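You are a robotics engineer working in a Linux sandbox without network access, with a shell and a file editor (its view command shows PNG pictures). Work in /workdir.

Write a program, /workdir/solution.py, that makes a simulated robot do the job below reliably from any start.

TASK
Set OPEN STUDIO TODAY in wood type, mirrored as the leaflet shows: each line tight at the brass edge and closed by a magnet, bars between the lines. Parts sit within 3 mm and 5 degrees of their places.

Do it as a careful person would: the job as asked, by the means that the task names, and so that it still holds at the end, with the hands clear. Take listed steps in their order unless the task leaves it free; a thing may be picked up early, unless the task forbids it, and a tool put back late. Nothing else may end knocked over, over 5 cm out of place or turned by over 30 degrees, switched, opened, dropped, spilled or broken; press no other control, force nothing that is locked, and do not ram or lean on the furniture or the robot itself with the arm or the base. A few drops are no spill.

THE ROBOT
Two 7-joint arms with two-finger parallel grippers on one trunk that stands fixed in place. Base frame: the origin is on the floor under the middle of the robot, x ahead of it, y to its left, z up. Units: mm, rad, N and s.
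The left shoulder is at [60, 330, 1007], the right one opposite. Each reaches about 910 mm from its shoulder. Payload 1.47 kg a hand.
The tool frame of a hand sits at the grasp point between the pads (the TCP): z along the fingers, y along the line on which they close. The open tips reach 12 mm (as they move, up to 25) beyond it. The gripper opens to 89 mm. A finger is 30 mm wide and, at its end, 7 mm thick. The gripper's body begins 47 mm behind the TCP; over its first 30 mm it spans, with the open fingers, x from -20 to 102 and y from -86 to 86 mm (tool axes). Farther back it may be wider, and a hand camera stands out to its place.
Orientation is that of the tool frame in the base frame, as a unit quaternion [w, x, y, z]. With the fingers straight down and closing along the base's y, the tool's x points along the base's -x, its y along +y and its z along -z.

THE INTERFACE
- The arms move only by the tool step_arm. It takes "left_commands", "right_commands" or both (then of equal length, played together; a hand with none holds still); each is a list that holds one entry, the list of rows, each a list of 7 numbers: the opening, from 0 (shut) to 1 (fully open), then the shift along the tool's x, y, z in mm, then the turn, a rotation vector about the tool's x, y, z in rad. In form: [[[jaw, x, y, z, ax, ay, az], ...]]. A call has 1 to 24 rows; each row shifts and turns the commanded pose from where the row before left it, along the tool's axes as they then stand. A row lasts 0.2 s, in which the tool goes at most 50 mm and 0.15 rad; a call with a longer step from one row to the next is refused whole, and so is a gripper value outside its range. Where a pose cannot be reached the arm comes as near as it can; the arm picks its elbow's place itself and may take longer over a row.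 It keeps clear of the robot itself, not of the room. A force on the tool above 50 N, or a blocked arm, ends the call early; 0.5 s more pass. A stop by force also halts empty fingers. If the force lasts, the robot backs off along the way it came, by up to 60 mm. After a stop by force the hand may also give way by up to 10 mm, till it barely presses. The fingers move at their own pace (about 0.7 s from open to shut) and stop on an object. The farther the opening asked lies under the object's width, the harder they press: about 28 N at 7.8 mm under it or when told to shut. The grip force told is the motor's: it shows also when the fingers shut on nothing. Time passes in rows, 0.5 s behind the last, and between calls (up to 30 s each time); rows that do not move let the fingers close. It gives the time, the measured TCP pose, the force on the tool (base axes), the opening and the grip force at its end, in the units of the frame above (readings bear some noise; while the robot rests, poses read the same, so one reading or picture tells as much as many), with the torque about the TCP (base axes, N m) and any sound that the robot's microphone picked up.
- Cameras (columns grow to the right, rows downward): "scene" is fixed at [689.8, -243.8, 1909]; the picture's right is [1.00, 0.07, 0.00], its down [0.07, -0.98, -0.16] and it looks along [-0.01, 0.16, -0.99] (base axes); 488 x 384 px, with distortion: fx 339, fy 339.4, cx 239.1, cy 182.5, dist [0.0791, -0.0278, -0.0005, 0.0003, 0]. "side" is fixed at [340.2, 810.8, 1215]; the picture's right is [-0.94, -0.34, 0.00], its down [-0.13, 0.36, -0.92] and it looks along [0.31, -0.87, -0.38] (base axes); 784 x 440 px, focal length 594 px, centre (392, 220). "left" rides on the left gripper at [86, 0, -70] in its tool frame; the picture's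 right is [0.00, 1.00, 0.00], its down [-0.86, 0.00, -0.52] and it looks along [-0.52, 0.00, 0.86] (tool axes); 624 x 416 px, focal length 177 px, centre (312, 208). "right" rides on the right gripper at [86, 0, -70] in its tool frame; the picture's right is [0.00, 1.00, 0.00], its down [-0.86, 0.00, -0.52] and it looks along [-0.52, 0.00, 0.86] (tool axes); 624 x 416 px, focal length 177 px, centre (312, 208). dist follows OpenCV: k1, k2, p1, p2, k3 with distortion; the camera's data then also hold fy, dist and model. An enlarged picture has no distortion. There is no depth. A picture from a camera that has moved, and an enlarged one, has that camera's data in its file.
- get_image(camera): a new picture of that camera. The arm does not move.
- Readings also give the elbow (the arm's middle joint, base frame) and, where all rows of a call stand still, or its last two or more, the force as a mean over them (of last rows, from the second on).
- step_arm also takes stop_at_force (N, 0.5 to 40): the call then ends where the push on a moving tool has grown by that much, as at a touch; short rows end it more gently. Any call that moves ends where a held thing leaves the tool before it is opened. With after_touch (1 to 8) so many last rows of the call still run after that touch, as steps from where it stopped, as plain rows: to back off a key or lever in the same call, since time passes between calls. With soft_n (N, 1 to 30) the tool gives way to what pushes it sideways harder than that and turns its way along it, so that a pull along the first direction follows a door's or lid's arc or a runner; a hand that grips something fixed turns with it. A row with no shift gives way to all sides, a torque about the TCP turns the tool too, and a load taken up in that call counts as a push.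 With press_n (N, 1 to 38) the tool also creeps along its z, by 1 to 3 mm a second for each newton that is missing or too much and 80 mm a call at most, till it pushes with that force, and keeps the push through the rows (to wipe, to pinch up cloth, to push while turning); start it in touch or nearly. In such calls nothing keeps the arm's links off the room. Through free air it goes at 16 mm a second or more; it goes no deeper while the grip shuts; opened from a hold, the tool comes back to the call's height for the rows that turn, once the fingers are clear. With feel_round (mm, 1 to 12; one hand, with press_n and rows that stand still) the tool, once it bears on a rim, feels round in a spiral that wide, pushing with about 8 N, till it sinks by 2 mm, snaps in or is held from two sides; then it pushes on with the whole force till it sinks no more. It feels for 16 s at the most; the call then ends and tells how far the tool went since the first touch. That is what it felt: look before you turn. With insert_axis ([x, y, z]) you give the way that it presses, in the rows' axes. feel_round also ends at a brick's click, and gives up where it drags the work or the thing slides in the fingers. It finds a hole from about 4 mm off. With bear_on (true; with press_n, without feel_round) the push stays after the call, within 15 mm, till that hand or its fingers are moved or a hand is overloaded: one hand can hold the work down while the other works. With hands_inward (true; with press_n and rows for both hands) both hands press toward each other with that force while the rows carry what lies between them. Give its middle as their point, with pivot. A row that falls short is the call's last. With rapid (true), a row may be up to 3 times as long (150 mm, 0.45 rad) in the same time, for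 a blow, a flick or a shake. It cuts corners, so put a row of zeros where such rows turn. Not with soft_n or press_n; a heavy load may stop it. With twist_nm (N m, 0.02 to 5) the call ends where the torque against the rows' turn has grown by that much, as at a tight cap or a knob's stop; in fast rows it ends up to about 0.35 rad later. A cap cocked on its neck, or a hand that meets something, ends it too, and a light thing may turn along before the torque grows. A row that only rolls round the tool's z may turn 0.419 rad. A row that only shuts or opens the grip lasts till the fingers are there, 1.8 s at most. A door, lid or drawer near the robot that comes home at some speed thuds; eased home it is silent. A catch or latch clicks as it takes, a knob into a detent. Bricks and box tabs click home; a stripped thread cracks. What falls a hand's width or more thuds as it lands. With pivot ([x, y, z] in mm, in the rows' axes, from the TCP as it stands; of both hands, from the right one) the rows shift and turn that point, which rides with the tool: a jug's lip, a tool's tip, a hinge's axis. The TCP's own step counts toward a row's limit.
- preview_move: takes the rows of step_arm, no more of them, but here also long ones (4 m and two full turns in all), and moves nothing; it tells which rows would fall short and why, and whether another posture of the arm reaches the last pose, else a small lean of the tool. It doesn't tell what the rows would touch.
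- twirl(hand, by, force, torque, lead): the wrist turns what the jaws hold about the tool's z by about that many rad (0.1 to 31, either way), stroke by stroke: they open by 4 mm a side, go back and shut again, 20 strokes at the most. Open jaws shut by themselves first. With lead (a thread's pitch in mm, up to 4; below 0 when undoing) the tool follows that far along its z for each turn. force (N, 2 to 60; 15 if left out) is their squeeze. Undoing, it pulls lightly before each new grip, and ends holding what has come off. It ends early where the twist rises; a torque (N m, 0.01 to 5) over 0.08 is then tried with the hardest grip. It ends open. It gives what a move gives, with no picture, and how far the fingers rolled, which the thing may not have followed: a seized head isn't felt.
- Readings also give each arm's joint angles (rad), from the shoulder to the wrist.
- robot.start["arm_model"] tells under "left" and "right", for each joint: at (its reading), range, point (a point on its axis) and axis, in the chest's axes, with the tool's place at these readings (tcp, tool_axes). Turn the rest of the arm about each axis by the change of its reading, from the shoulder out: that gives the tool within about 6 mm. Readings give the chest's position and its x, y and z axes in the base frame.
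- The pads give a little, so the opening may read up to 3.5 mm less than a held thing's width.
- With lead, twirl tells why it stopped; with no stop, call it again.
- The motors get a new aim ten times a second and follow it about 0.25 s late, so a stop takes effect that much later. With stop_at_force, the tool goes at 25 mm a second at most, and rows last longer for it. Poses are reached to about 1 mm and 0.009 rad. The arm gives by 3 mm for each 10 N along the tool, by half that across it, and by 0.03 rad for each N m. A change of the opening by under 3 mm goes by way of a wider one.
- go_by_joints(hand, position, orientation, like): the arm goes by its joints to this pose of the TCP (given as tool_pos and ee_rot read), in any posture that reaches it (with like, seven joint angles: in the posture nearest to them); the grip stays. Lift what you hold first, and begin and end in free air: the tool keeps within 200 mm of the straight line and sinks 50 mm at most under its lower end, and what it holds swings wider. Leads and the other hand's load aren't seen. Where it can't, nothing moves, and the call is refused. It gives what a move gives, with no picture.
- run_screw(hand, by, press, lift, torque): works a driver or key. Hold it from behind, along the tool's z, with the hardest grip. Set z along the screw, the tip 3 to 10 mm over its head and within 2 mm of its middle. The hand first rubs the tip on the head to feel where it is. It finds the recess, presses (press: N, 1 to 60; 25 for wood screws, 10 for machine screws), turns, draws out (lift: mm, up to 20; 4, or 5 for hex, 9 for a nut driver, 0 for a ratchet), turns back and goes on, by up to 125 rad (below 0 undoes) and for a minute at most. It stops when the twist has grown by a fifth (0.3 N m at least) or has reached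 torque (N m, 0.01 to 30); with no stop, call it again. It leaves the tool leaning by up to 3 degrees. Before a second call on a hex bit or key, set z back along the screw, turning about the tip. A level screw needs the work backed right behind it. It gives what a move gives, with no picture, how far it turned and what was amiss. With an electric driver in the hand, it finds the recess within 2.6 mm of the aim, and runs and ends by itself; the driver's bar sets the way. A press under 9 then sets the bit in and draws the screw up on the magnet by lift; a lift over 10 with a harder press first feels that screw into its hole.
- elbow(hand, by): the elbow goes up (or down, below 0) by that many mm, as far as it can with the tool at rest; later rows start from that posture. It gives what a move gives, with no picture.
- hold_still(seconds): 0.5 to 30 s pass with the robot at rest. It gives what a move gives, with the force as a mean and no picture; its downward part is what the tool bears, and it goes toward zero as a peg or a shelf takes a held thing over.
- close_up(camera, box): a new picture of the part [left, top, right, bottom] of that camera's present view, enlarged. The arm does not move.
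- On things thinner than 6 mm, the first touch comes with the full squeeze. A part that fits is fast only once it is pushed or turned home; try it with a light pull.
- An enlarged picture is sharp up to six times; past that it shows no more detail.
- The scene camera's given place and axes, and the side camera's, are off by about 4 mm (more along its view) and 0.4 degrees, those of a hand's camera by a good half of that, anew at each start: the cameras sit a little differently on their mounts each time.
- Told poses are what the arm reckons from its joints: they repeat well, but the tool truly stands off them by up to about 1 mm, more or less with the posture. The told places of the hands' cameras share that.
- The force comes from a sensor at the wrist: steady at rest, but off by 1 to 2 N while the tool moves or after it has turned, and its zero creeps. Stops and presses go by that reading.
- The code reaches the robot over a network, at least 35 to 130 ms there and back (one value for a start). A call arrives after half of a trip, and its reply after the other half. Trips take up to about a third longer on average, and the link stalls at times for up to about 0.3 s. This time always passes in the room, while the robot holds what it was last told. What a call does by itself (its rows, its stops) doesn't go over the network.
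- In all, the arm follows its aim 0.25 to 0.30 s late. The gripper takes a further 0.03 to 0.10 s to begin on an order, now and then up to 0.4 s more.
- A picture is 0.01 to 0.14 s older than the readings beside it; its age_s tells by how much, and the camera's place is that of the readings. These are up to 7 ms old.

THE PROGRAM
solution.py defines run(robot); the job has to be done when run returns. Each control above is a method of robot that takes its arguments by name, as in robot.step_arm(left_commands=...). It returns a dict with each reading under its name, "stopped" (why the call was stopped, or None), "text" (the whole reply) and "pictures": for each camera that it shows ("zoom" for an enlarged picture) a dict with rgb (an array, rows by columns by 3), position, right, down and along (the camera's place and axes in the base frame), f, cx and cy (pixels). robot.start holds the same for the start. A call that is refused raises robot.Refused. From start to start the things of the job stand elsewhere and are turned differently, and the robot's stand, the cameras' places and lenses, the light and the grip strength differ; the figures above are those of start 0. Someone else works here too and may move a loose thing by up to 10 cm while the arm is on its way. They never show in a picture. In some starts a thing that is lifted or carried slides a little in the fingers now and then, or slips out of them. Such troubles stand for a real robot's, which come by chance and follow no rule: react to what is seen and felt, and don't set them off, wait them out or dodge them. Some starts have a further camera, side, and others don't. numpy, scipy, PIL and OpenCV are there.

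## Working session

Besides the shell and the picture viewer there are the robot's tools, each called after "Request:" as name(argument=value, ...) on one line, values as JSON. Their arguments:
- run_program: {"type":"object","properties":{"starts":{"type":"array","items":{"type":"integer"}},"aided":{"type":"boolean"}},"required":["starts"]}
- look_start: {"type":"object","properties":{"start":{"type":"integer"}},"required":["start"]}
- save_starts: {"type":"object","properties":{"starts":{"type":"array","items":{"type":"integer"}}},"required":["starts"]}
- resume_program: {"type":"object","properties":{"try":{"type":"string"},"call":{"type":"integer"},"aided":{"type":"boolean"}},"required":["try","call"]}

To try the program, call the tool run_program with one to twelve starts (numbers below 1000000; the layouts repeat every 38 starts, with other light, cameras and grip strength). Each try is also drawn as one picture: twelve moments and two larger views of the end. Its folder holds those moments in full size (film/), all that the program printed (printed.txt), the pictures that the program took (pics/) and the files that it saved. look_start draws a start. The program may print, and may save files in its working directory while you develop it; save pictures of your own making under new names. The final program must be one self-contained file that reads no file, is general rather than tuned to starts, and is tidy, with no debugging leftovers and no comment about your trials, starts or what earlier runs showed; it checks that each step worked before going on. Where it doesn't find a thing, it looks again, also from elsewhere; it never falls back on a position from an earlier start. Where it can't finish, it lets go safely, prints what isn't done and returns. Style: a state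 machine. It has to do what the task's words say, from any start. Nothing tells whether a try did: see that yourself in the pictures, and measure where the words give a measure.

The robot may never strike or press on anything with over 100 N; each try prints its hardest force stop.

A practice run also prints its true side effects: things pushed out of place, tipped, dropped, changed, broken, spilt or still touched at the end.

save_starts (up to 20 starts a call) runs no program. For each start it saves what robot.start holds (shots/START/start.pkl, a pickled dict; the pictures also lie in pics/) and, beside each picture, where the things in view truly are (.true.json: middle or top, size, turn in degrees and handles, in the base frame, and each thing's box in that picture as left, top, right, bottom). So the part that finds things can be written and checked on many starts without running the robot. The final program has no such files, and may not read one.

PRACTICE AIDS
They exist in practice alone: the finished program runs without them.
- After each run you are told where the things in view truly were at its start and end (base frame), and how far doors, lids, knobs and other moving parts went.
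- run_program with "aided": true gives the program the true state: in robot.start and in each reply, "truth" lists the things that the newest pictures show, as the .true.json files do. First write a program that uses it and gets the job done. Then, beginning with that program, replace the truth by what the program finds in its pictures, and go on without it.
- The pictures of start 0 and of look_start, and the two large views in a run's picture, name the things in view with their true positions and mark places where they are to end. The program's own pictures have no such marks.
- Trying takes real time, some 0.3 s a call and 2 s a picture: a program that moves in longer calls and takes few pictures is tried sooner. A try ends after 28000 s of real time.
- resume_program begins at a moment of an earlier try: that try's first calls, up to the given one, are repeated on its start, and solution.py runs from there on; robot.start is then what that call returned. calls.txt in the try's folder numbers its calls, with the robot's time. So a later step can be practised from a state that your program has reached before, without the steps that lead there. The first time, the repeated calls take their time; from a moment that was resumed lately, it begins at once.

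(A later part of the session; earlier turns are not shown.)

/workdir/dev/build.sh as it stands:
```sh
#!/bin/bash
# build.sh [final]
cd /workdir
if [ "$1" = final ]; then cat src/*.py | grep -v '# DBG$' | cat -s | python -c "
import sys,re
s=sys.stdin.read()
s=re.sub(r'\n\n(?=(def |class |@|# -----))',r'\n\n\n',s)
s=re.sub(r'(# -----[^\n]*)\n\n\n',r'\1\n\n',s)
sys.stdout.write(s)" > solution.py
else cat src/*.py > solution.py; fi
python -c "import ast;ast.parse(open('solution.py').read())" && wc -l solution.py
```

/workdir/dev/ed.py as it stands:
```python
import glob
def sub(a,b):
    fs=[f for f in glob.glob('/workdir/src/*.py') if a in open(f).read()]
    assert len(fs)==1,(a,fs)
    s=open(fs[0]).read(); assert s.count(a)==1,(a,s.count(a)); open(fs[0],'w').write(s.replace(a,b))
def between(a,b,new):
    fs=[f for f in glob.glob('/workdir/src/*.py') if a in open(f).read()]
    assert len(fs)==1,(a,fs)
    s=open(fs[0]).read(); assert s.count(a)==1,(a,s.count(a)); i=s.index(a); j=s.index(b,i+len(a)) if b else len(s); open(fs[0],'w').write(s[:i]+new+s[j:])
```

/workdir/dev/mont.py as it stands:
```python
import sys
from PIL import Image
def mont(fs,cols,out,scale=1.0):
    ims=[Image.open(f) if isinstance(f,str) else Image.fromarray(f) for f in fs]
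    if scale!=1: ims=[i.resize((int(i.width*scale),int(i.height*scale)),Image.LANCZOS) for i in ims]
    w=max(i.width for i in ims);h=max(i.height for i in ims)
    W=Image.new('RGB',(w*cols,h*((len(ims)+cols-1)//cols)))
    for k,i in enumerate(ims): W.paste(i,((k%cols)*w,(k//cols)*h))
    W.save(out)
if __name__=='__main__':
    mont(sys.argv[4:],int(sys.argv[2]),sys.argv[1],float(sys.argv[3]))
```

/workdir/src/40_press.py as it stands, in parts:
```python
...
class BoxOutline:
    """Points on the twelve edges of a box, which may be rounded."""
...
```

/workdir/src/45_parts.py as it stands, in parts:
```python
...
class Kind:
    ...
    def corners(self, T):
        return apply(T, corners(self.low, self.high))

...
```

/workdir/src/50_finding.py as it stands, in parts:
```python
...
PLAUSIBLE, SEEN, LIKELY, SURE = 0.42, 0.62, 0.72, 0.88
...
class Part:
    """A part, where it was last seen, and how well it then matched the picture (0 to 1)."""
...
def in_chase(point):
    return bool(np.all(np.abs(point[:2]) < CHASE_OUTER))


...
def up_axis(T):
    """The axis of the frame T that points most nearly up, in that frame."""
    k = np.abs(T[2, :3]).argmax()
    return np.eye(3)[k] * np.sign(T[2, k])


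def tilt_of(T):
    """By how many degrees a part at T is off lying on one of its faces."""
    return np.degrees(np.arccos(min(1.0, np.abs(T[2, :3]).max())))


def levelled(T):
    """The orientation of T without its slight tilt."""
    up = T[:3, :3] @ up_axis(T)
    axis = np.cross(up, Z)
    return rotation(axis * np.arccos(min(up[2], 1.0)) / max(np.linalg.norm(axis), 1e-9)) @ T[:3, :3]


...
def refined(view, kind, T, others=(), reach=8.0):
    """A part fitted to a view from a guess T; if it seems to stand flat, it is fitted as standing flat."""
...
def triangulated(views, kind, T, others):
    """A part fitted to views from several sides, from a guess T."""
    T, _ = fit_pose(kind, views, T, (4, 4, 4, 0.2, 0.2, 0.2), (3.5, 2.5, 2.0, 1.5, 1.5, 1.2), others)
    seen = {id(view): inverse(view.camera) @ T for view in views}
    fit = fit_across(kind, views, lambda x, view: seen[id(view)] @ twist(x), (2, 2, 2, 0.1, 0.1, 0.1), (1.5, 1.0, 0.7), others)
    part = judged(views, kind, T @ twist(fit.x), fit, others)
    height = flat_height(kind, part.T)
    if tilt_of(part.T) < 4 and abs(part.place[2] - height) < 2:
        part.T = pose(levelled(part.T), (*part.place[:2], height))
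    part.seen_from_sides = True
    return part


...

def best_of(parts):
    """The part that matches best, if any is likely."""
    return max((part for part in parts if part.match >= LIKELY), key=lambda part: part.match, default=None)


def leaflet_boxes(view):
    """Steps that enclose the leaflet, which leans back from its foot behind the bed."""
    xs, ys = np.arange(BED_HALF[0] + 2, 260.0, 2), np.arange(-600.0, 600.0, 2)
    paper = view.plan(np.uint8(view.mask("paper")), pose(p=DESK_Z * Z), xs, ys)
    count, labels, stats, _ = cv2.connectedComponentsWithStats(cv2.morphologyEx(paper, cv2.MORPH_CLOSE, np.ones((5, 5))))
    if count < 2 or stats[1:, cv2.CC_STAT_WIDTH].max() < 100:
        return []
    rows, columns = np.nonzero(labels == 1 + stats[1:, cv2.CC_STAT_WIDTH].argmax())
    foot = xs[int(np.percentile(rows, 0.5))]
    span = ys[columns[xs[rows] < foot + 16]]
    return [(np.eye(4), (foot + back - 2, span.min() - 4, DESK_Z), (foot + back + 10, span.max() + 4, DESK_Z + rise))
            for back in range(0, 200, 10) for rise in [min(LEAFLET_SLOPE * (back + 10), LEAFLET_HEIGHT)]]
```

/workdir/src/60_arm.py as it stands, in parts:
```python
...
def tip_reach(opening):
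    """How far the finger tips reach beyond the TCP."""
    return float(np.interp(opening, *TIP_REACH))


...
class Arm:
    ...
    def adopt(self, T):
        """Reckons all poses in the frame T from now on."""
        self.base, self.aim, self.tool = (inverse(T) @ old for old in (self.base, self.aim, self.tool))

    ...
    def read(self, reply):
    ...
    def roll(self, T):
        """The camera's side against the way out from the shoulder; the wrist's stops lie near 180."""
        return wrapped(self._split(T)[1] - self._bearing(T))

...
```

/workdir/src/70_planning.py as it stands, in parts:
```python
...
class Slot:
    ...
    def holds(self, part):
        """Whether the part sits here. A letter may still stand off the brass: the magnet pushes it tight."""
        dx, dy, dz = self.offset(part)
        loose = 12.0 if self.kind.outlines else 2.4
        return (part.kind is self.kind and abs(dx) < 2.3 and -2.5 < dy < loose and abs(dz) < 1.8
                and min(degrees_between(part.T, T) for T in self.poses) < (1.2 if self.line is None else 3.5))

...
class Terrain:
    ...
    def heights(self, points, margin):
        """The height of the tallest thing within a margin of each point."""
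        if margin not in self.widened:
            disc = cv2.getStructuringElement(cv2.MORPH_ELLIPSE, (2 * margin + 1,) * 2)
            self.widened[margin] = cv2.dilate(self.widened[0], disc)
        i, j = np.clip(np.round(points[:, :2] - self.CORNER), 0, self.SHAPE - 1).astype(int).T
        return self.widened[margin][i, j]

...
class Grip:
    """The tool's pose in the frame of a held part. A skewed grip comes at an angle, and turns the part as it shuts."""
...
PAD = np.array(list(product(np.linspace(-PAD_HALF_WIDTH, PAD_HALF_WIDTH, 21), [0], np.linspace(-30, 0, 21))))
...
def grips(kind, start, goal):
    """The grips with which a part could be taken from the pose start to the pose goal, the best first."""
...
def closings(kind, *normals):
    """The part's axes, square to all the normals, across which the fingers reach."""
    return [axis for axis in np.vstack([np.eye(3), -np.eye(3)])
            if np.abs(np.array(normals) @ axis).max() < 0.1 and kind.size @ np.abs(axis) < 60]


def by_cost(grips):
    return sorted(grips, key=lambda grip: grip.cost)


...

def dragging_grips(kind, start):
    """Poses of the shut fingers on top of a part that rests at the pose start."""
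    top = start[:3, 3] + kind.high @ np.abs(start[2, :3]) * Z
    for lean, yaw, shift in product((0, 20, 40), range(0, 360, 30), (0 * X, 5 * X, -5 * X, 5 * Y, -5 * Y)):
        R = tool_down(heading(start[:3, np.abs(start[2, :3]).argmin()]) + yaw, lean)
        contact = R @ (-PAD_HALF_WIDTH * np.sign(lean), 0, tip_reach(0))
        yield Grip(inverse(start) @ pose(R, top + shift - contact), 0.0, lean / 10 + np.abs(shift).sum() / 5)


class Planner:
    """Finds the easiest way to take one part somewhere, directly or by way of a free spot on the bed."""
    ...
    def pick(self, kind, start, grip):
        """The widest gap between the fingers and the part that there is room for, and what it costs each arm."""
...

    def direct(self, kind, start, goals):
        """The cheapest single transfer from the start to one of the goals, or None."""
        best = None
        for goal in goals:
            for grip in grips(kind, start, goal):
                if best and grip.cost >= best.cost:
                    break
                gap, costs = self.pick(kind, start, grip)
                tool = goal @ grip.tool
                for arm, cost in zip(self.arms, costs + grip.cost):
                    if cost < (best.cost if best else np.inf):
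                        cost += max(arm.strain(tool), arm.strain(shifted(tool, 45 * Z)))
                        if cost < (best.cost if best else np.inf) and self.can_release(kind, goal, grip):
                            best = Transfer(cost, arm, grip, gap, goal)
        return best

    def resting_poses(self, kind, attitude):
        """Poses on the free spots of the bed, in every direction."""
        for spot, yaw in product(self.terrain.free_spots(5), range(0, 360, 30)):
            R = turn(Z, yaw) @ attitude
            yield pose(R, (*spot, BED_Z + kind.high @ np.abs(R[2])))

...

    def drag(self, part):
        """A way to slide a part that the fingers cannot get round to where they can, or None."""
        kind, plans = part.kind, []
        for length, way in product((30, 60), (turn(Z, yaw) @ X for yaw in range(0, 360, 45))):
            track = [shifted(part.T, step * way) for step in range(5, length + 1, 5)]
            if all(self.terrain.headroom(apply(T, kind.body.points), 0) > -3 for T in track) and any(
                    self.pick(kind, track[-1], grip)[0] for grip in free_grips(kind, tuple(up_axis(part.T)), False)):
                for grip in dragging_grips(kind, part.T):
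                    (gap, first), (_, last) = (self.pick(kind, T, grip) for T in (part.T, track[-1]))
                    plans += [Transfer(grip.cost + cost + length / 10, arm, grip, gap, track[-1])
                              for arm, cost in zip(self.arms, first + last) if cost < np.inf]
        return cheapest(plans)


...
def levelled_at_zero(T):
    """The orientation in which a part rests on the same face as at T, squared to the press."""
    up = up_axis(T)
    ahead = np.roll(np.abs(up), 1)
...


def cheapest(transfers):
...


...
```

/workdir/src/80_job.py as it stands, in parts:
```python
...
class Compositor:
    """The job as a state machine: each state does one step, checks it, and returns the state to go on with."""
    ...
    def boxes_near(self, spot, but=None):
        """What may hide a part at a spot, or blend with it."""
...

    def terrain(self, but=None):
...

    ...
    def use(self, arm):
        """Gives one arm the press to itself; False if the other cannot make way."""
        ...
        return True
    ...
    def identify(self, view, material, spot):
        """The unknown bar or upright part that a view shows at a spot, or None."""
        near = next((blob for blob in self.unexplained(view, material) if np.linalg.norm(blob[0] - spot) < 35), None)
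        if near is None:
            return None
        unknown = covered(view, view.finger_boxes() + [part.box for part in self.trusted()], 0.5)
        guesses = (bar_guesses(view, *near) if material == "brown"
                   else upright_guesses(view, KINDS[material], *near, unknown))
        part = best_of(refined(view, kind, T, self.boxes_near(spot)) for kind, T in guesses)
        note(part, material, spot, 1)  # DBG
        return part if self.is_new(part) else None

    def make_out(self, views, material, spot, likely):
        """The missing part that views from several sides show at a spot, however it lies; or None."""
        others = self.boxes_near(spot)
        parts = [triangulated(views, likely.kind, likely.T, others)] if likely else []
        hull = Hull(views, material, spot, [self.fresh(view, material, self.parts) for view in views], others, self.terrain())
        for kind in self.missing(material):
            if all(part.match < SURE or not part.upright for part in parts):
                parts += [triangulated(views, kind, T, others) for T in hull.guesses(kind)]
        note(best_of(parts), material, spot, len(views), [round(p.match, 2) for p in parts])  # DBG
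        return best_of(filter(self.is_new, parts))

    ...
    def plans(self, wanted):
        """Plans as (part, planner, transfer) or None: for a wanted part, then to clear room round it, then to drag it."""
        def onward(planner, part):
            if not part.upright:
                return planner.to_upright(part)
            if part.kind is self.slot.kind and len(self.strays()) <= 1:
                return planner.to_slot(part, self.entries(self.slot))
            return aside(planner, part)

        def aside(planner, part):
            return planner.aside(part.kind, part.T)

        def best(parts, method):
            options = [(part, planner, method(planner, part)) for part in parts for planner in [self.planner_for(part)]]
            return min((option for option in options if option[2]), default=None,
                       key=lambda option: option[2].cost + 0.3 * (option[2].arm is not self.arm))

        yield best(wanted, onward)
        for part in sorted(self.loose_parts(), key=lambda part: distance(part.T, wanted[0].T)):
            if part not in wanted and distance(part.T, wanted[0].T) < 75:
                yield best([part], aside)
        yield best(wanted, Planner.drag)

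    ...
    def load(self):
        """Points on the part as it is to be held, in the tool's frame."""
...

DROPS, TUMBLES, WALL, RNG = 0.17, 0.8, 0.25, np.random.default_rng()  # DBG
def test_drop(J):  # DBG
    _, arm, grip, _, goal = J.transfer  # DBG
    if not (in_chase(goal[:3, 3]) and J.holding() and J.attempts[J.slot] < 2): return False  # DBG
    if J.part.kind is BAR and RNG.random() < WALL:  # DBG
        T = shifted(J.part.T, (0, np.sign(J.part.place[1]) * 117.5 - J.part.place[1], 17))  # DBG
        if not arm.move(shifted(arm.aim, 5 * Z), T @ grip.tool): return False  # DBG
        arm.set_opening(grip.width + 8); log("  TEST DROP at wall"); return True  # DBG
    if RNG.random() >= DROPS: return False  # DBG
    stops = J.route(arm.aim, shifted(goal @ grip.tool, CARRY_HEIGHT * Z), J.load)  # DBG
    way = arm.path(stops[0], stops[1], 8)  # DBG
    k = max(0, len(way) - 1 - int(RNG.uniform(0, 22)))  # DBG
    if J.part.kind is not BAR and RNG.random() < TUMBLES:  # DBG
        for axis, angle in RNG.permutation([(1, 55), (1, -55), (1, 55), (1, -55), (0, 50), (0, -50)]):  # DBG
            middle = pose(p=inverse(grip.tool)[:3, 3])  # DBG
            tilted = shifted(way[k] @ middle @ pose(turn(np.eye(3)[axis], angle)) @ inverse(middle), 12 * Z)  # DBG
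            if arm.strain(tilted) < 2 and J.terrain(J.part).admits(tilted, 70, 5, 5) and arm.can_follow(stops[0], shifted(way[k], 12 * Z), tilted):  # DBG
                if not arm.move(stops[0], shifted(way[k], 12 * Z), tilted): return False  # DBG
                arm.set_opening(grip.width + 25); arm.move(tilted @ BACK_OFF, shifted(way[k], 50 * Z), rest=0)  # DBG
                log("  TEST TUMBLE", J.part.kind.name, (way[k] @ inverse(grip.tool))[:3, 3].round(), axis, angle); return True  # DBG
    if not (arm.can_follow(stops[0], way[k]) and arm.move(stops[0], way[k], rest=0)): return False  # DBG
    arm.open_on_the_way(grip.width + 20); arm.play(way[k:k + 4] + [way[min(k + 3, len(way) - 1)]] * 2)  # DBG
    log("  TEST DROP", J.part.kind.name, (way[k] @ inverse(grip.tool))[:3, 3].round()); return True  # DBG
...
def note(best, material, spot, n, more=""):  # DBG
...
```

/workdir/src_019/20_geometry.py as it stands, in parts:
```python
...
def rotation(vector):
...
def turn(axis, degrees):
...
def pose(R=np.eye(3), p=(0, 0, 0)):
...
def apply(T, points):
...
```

View /workdir/pics/a.png

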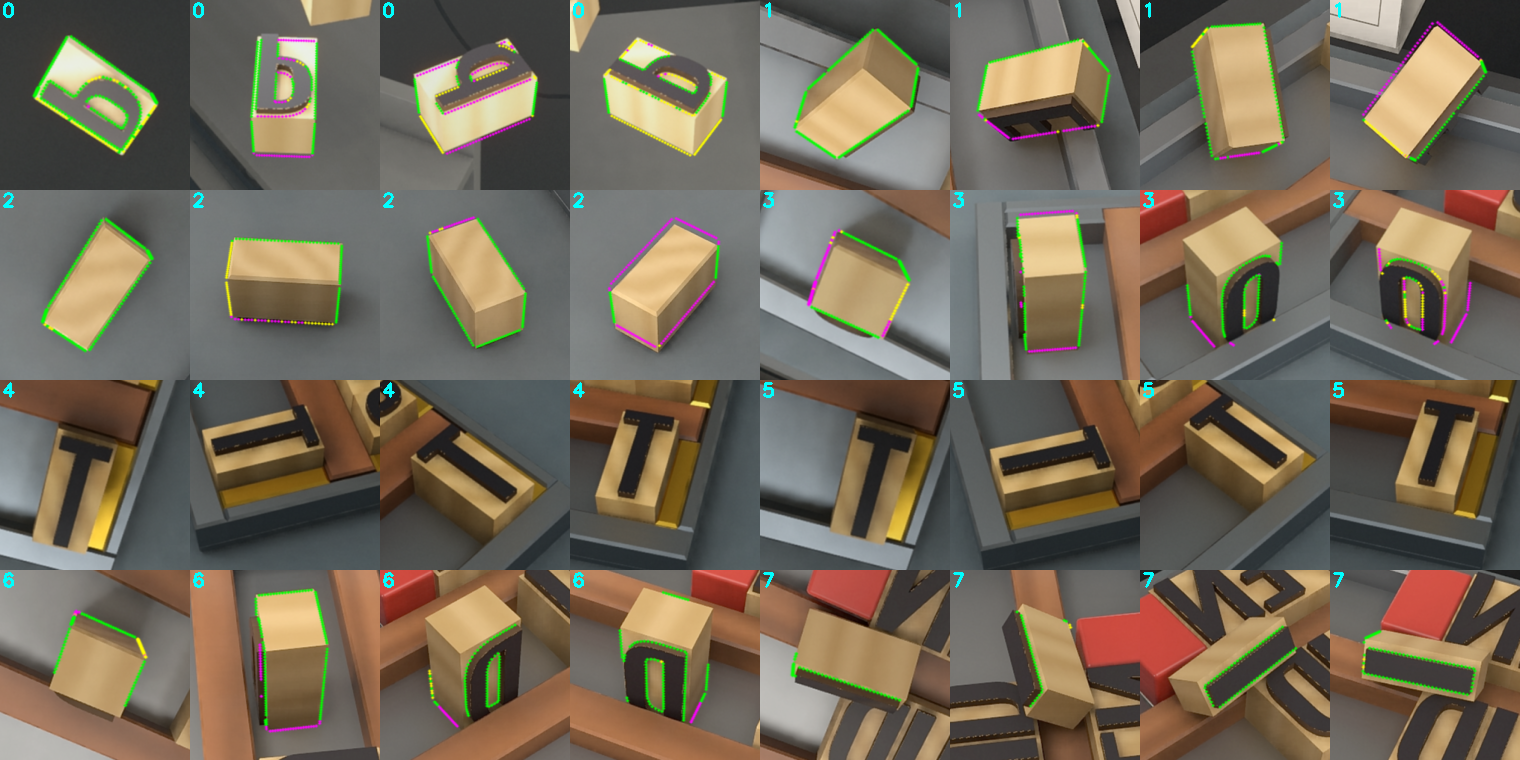

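```bash
cd /workdir && python - <<'E'
exec(open('dev/ed.py').read())
sub("(2, 2, 2, 0.1, 0.1, 0.1), (1.5, 1.0, 0.7), others)","(2, 2, 2, 0.1, 0.1, 0.1),\n                     (2.5, 2.0, 1.5, 1.0, 0.7), others)")
between("def best_of(parts):","def leaflet_boxes",'''def best_of(parts, least):
    """The part that matches best, if any matches well enough."""
    return max((part for part in parts if part.match >= least), key=lambda part: part.match, default=None)


''')
sub("best_of(refined(view, kind, T, self.boxes_near(spot)) for kind, T in guesses)","best_of((refined(view, kind, T, self.boxes_near(spot)) for kind, T in guesses), LIKELY)")
sub("note(best_of(parts), ","note(best_of(parts, SEEN), ")
sub("best_of(filter(self.is_new, parts))","best_of(filter(self.is_new, parts), SEEN)")
sub('''def dragging_grips(kind, start):
    """Poses of the shut fingers on top of a part that rests at the pose start."""
    top = start[:3, 3] + kind.high @ np.abs(start[2, :3]) * Z
''','''def any_grips(kind, start):
    """Grips from above on a part that lies anyhow, down to a nip on one corner; the more pad on it, the better."""
    found = []
    places = np.array(list(product(range(-21, 22, 3), [0], np.arange(-20, 13, 2.5))))
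    for closing, angle in product(closings(kind, 0 * Z), range(0, 360, 15)):
        side = turn(closing, angle) @ np.roll(np.abs(closing), 1)
        R, width = np.c_[side, closing, np.cross(side, closing)], float(kind.size @ np.abs(closing))
        lean = np.degrees(np.arccos(np.clip(-start[2, :3] @ R[:, 2], -1, 1)))
        if lean < 50:
            pads = (places[:, None] + PAD) @ R.T
            shares = np.all((pads > kind.body_low + 0.5) & (pads < kind.body_high - 0.5), -1).mean(1)
            found += [Grip(pose(R, R @ (place - tip_reach(width - 2) * Z)), width, 0.6 / share + (lean / 30) ** 2)
                      for place, share in zip(places, shares) if share > 0.045]
    return by_cost(found)


def dragging_grips(kind, start):
    """Poses of the shut fingers on top of a part that rests at the pose start."""
    top = apply(start, kind.high * up_axis(start))
''')
sub('''    def direct(self, kind, start, goals):
        """The cheapest single transfer from the start to one of the goals, or None."""
        best = None
        for goal in goals:
            for grip in grips(kind, start, goal):''','''    def direct(self, kind, start, goals, choice=None):
        """The cheapest single transfer from the start to one of the goals, or None; choice is a list of grips to use."""
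        best = None
        for goal in goals:
            for grip in grips(kind, start, goal) if choice is None else choice:''')
sub('''    def drag(self, part):''','''    def extract(self, part):
        """A transfer to a free spot with any grip that there is room for, ending upright if it can; or None."""
        kind, start = part.kind, part.T
        choice = list(islice((grip for grip in any_grips(kind, start) if self.pick(kind, start, grip)[0]), 60))
        upright, alike = (self.direct(kind, start, self.resting_poses(kind, attitude), choice)
                          for attitude in (np.eye(3), levelled_at_zero(start)))
        return cheapest([upright, alike and alike._replace(cost=alike.cost + 2.0)])

    def drag(self, part):''')
sub('''        yield best(wanted, onward)
''','''        leaning = in_chase(wanted[0].place) and tilt_of(wanted[0].T) > 5
        for method in (Planner.extract, onward) if leaning else (onward, Planner.extract):
            yield best(wanted, method)
''')
E
cat dev/t9.py; cat dev/t2.py | head -30
```

```text
exec(open('dev/lib.py').read())
log=print
class Rb: pass
def job(run,s,call,cxy,leaf):
    st=pickle.load(open(f'shots/{s}/start.pkl','rb')); r=Rb(); r.start=st
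    C=Compositor(r)
    for a in C.arms: a.adopt(pose(p=(*cxy,762.)))
    R=runviews('/workdir/runs/'+run); n=min(R,key=lambda n:abs(n-call))
    v,C.parts=getview(R,n)
    C.leaflet=[(np.eye(4),(leaf+b,32,-12),(leaf+12+b,492,-12+min(1.5*(b+10),260))) for b in range(0,200,10)]
    return C
if __name__=='__main__':
  for run,s,call,cxy,xy in (('018_start12',12,736,(627,45),(175,-29)),('018_start29',29,1192,(677,-105),(172,-11)),('018_start33',33,911,(677,-155),(172,-4))):
    C=job(run,s,call,cxy,120)
    R=runviews('/workdir/runs/'+run)
    for n in sorted(R):
        if n>call-30 and n<call+30:
            ps=[p for p in getview(R,n)[1] if np.linalg.norm(p.place[:2]-xy)<8]
            if ps: part=ps[0]
    C.parts=[p for p in C.parts if np.linalg.norm(p.place[:2]-xy)>8]+[part]
    print(s,part,heading(part.T[:3,0]),[str(p) for p in C.parts if np.linalg.norm(p.place-part.place)<120])
    import time; t=time.time(); C.slot=[sl for sl in C.slots if sl.kind is part.kind and sl.line==1][0]
    for pl in C.plans([part]):
        tr=pl and pl[2]; print(tr and (round(tr.cost,1),tr.arm.side,heading(tr.grip.skew[:,0]),tr.grip.at(part.T)[:3,2].round(2),tr.gap,tr.grip.width,tr.goal[:3,3]),round(time.time()-t,1))
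  C=job('018_start28',28,157,(527,-5),116); bar=Part(BAR,pose(turn(Z,90),(0,118,2)),1); C.parts=[p for p in C.parts if np.linalg.norm(p.place[:2]-(0,118))>20]+[bar]; C.slot=C.slots[1]
  t=time.time()
  for pl in C.plans([bar]):
        tr=pl and pl[2]; print(tr and (str(pl[0]),round(tr.cost,1),tr.arm.side,tr.grip.at(bar.T).round(1),tr.gap,tr.grip.width,tr.goal[:3,3]),round(time.time()-t,1))
exec(open('dev/lib.py').read())
import json,time,types
from env import centre
log=print
class R: pass
for s in list(range(0,38)):
    st=pickle.load(open(f'shots/{s}/start.pkl','rb')); r=R(); r.start=st
    C=Compositor(r); c=centre(s)
    th={}
    for cam in ('scene','side','left','right'):
        f=f'shots/{s}/pics/000_{cam}.true.json'
        if os.path.exists(f):
            for t in json.load(open(f))['things']: th[(t['name'],tuple(t['centre']))]=t
    c=np.array([round((c[0]-27)/50)*50+27,round((c[1]+5)/50)*50-5,762.])
    for a in C.arms: a.adopt(pose(p=c))
    C.leaflet=[(np.eye(4),(118+b,26,-12),(130+b,454,-12+min(1.5*(b+10),260))) for b in range(0,200,10)]
    for t in th.values():
        n=t['name']; k=BAR if 'bar' in n else MAGNET if 'magnet' in n else LETTERS[n.split()[1].upper()]
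        if t['tilt']>3: continue
        p=np.array(t['centre'])-c; p[2]=ground(p)+k.high[2]
        C.parts.append(Part(k,pose(turn(Z,t['yaw']+(90 if k is BAR else 0)),p),1))
    out=[]; t0=time.time()
    for slot in C.slots:
        cand=[p for p in C.loose_parts() if p.kind is slot.kind]
        if not cand:
            C.parts.append(Part(slot.kind,slot.T,1)); continue
        pl=[(C.planner_for(p).to_slot(p,C.entries(slot)),p) for p in cand]
        pl=[x for x in pl if x[0]]
        if not pl: out.append(slot.kind.name+':NONE'); cand[0].T=slot.T; continue
        tr,p=min(pl,key=lambda x:x[0].cost)
```

```bash
cd /workdir && cat > dev/t14.py <<'E'
exec(open('dev/lib.py').read())
import time
log=lambda *a:None
class Rb: pass
st=pickle.load(open('shots/0/start.pkl','rb'))
def settle(kind,terrain,rng,xy):
    pts=np.vstack([BoxOutline(kind.low,kind.body_high,2).points,kind.skin[::3],corners(kind.low,kind.body_high),[[0,0,kind.high[2]]]]+([kind.ink.points[::2]+kind.high[2]*Z] if kind.outlines else []))*0.985
    R=(Rotation.random(random_state=rng).as_matrix() if rng.random()<.5 else rotation(rng.normal(0,.25,3))@turn(Z,-90+rng.normal(0,25))); p=np.r_[xy,0.]
    def h(R,p): q=pts@R.T+p*[1,1,0]; return (terrain.heights(q,0)-q[:,2]).max()
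    z=h(R,p)
    for i in range(500):
        d=rng.normal(0,1,5)*rng.choice([.3,1]); R2=rotation(d[:3]*.04)@R; p2=p+np.r_[d[3:]*.8,0]; z2=h(R2,p2)
        if z2<z-0.25*np.linalg.norm(d[3:])*.8*(i<400): R,p,z=R2,p2,z2
    T=pose(R,np.r_[p[:2],z+.2])
    return pose(levelled(T),T[:3,3]) if tilt_of(T)<3 else T
def case(i):
    rng=np.random.default_rng(i); r=Rb(); r.start=st; C=Compositor(r)
    c=[(327,-55),(527,-5),(677,-155),(677,-5),(627,45),(577,-105)][i%6]
    for a in C.arms: a.adopt(pose(p=(*c,762.)))
    C.leaflet=[(np.eye(4),(118+b,26,-12),(130+b,454,-12+min(1.5*(b+10),260))) for b in range(0,200,10)]
    k=rng.integers(2,20); C.parts=[Part(s.kind,s.T,1) for s in C.slots[:k]]; C.slot=C.slots[k]
    xy=C.slot.T[:2,3]+rng.normal(0,1,2)*[12,25]
    part=Part(C.slot.kind,settle(C.slot.kind,C.terrain(),rng,xy),1); C.parts.append(part)
    return C,part,c
if __name__=='__main__':
  tot=Counter()
  for i in eval(sys.argv[1]):
    C,part,c=case(i); t=time.time()
    if C.slot.holds(part): tot['in']+=1; continue
    for n,pl in enumerate(C.plans([part])):
        if pl: break
    tr=pl and pl[2]; key='none' if not pl else 'drag' if not tr.grip.width else 'plan%d'%n; tot[key]+=1
    if key in('none','drag') or tr.cost>14 or time.time()-t>12: print(i,c,part,'z%.0f'%part.place[2],part.T[2,:3].round(2),'y-axis',part.T[:3,1].round(1),key,tr and (round(tr.cost,1),tr.gap,tr.grip.width),round(time.time()-t,1),flush=True)
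  print(tot)
E
(python dev/t14.py 'range(0,75)' > /tmp/a.txt 2>&1 &); timeout 560 python dev/t14.py 'range(75,150)' | sed 's/  */ /g'; sed 's/  */ /g' /tmp/a.txt
```

```text
109 (527, -5) I at (10, 17) z15 [-0.91 0.42 -0.08] y-axis [ 0.9 -0.2 0.4] drag (np.float64(5.0), 4.0, 0.0) 4.8
Counter({'plan0': 73, 'drag': 1, 'plan1': 1})
16 (627, 45) I at (1, 35) z9 [ 0.96 0. -0.27] y-axis [-0.2 -1. 0. ] none None 4.9
31 (527, -5) I at (6, 27) z7 [1. 0. 0.] y-axis [ 0.1 -1. 0. ] drag (np.float64(3.0), 7.0, 0.0) 4.7
```

```bash
sleep 45; sed 's/  */ /g' /tmp/a.txt
```

```text
16 (627, 45) I at (1, 35) z9 [ 0.96 0. -0.27] y-axis [-0.2 -1. 0. ] none None 4.9
31 (527, -5) I at (6, 27) z7 [1. 0. 0.] y-axis [ 0.1 -1. 0. ] drag (np.float64(3.0), 7.0, 0.0) 4.7
Counter({'plan0': 73, 'none': 1, 'drag': 1})
```

```bash
cd /workdir && python - <<'E'
exec(open('dev/ed.py').read())
sub("product((30, 60), (turn","product((15, 30, 60), (turn")
sub("DROPS, TUMBLES, WALL, RNG = 0.17, 0.8, 0.25,","DROPS, TUMBLES, WALL, RNG = 0.18, 0.6, 0.0,")
sub("if RNG.random() >= DROPS: return False","if RNG.random() >= DROPS * (4 if J.part.kind.name == 'I' else 1): return False")
sub("int(RNG.uniform(0, 22))","int(RNG.uniform(0, 7))")
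E
python dev/t14.py '[16,31,109]'; dev/build.sh
```

```text
16 (627, 45) I at (1, 35) z9 [ 0.96  0.   -0.27] y-axis [-0.2 -1.   0. ] drag (np.float64(1.5), 7.0, 0.0) 5.1
31 (527, -5) I at (6, 27) z7 [1. 0. 0.] y-axis [ 0.1 -1.   0. ] drag (np.float64(1.5), 7.0, 0.0) 4.6
109 (527, -5) I at (10, 17) z15 [-0.91  0.42 -0.08] y-axis [ 0.9 -0.2  0.4] drag (np.float64(3.5), 4.0, 0.0) 4.0
Counter({'drag': 3})
2292 solution.py
```

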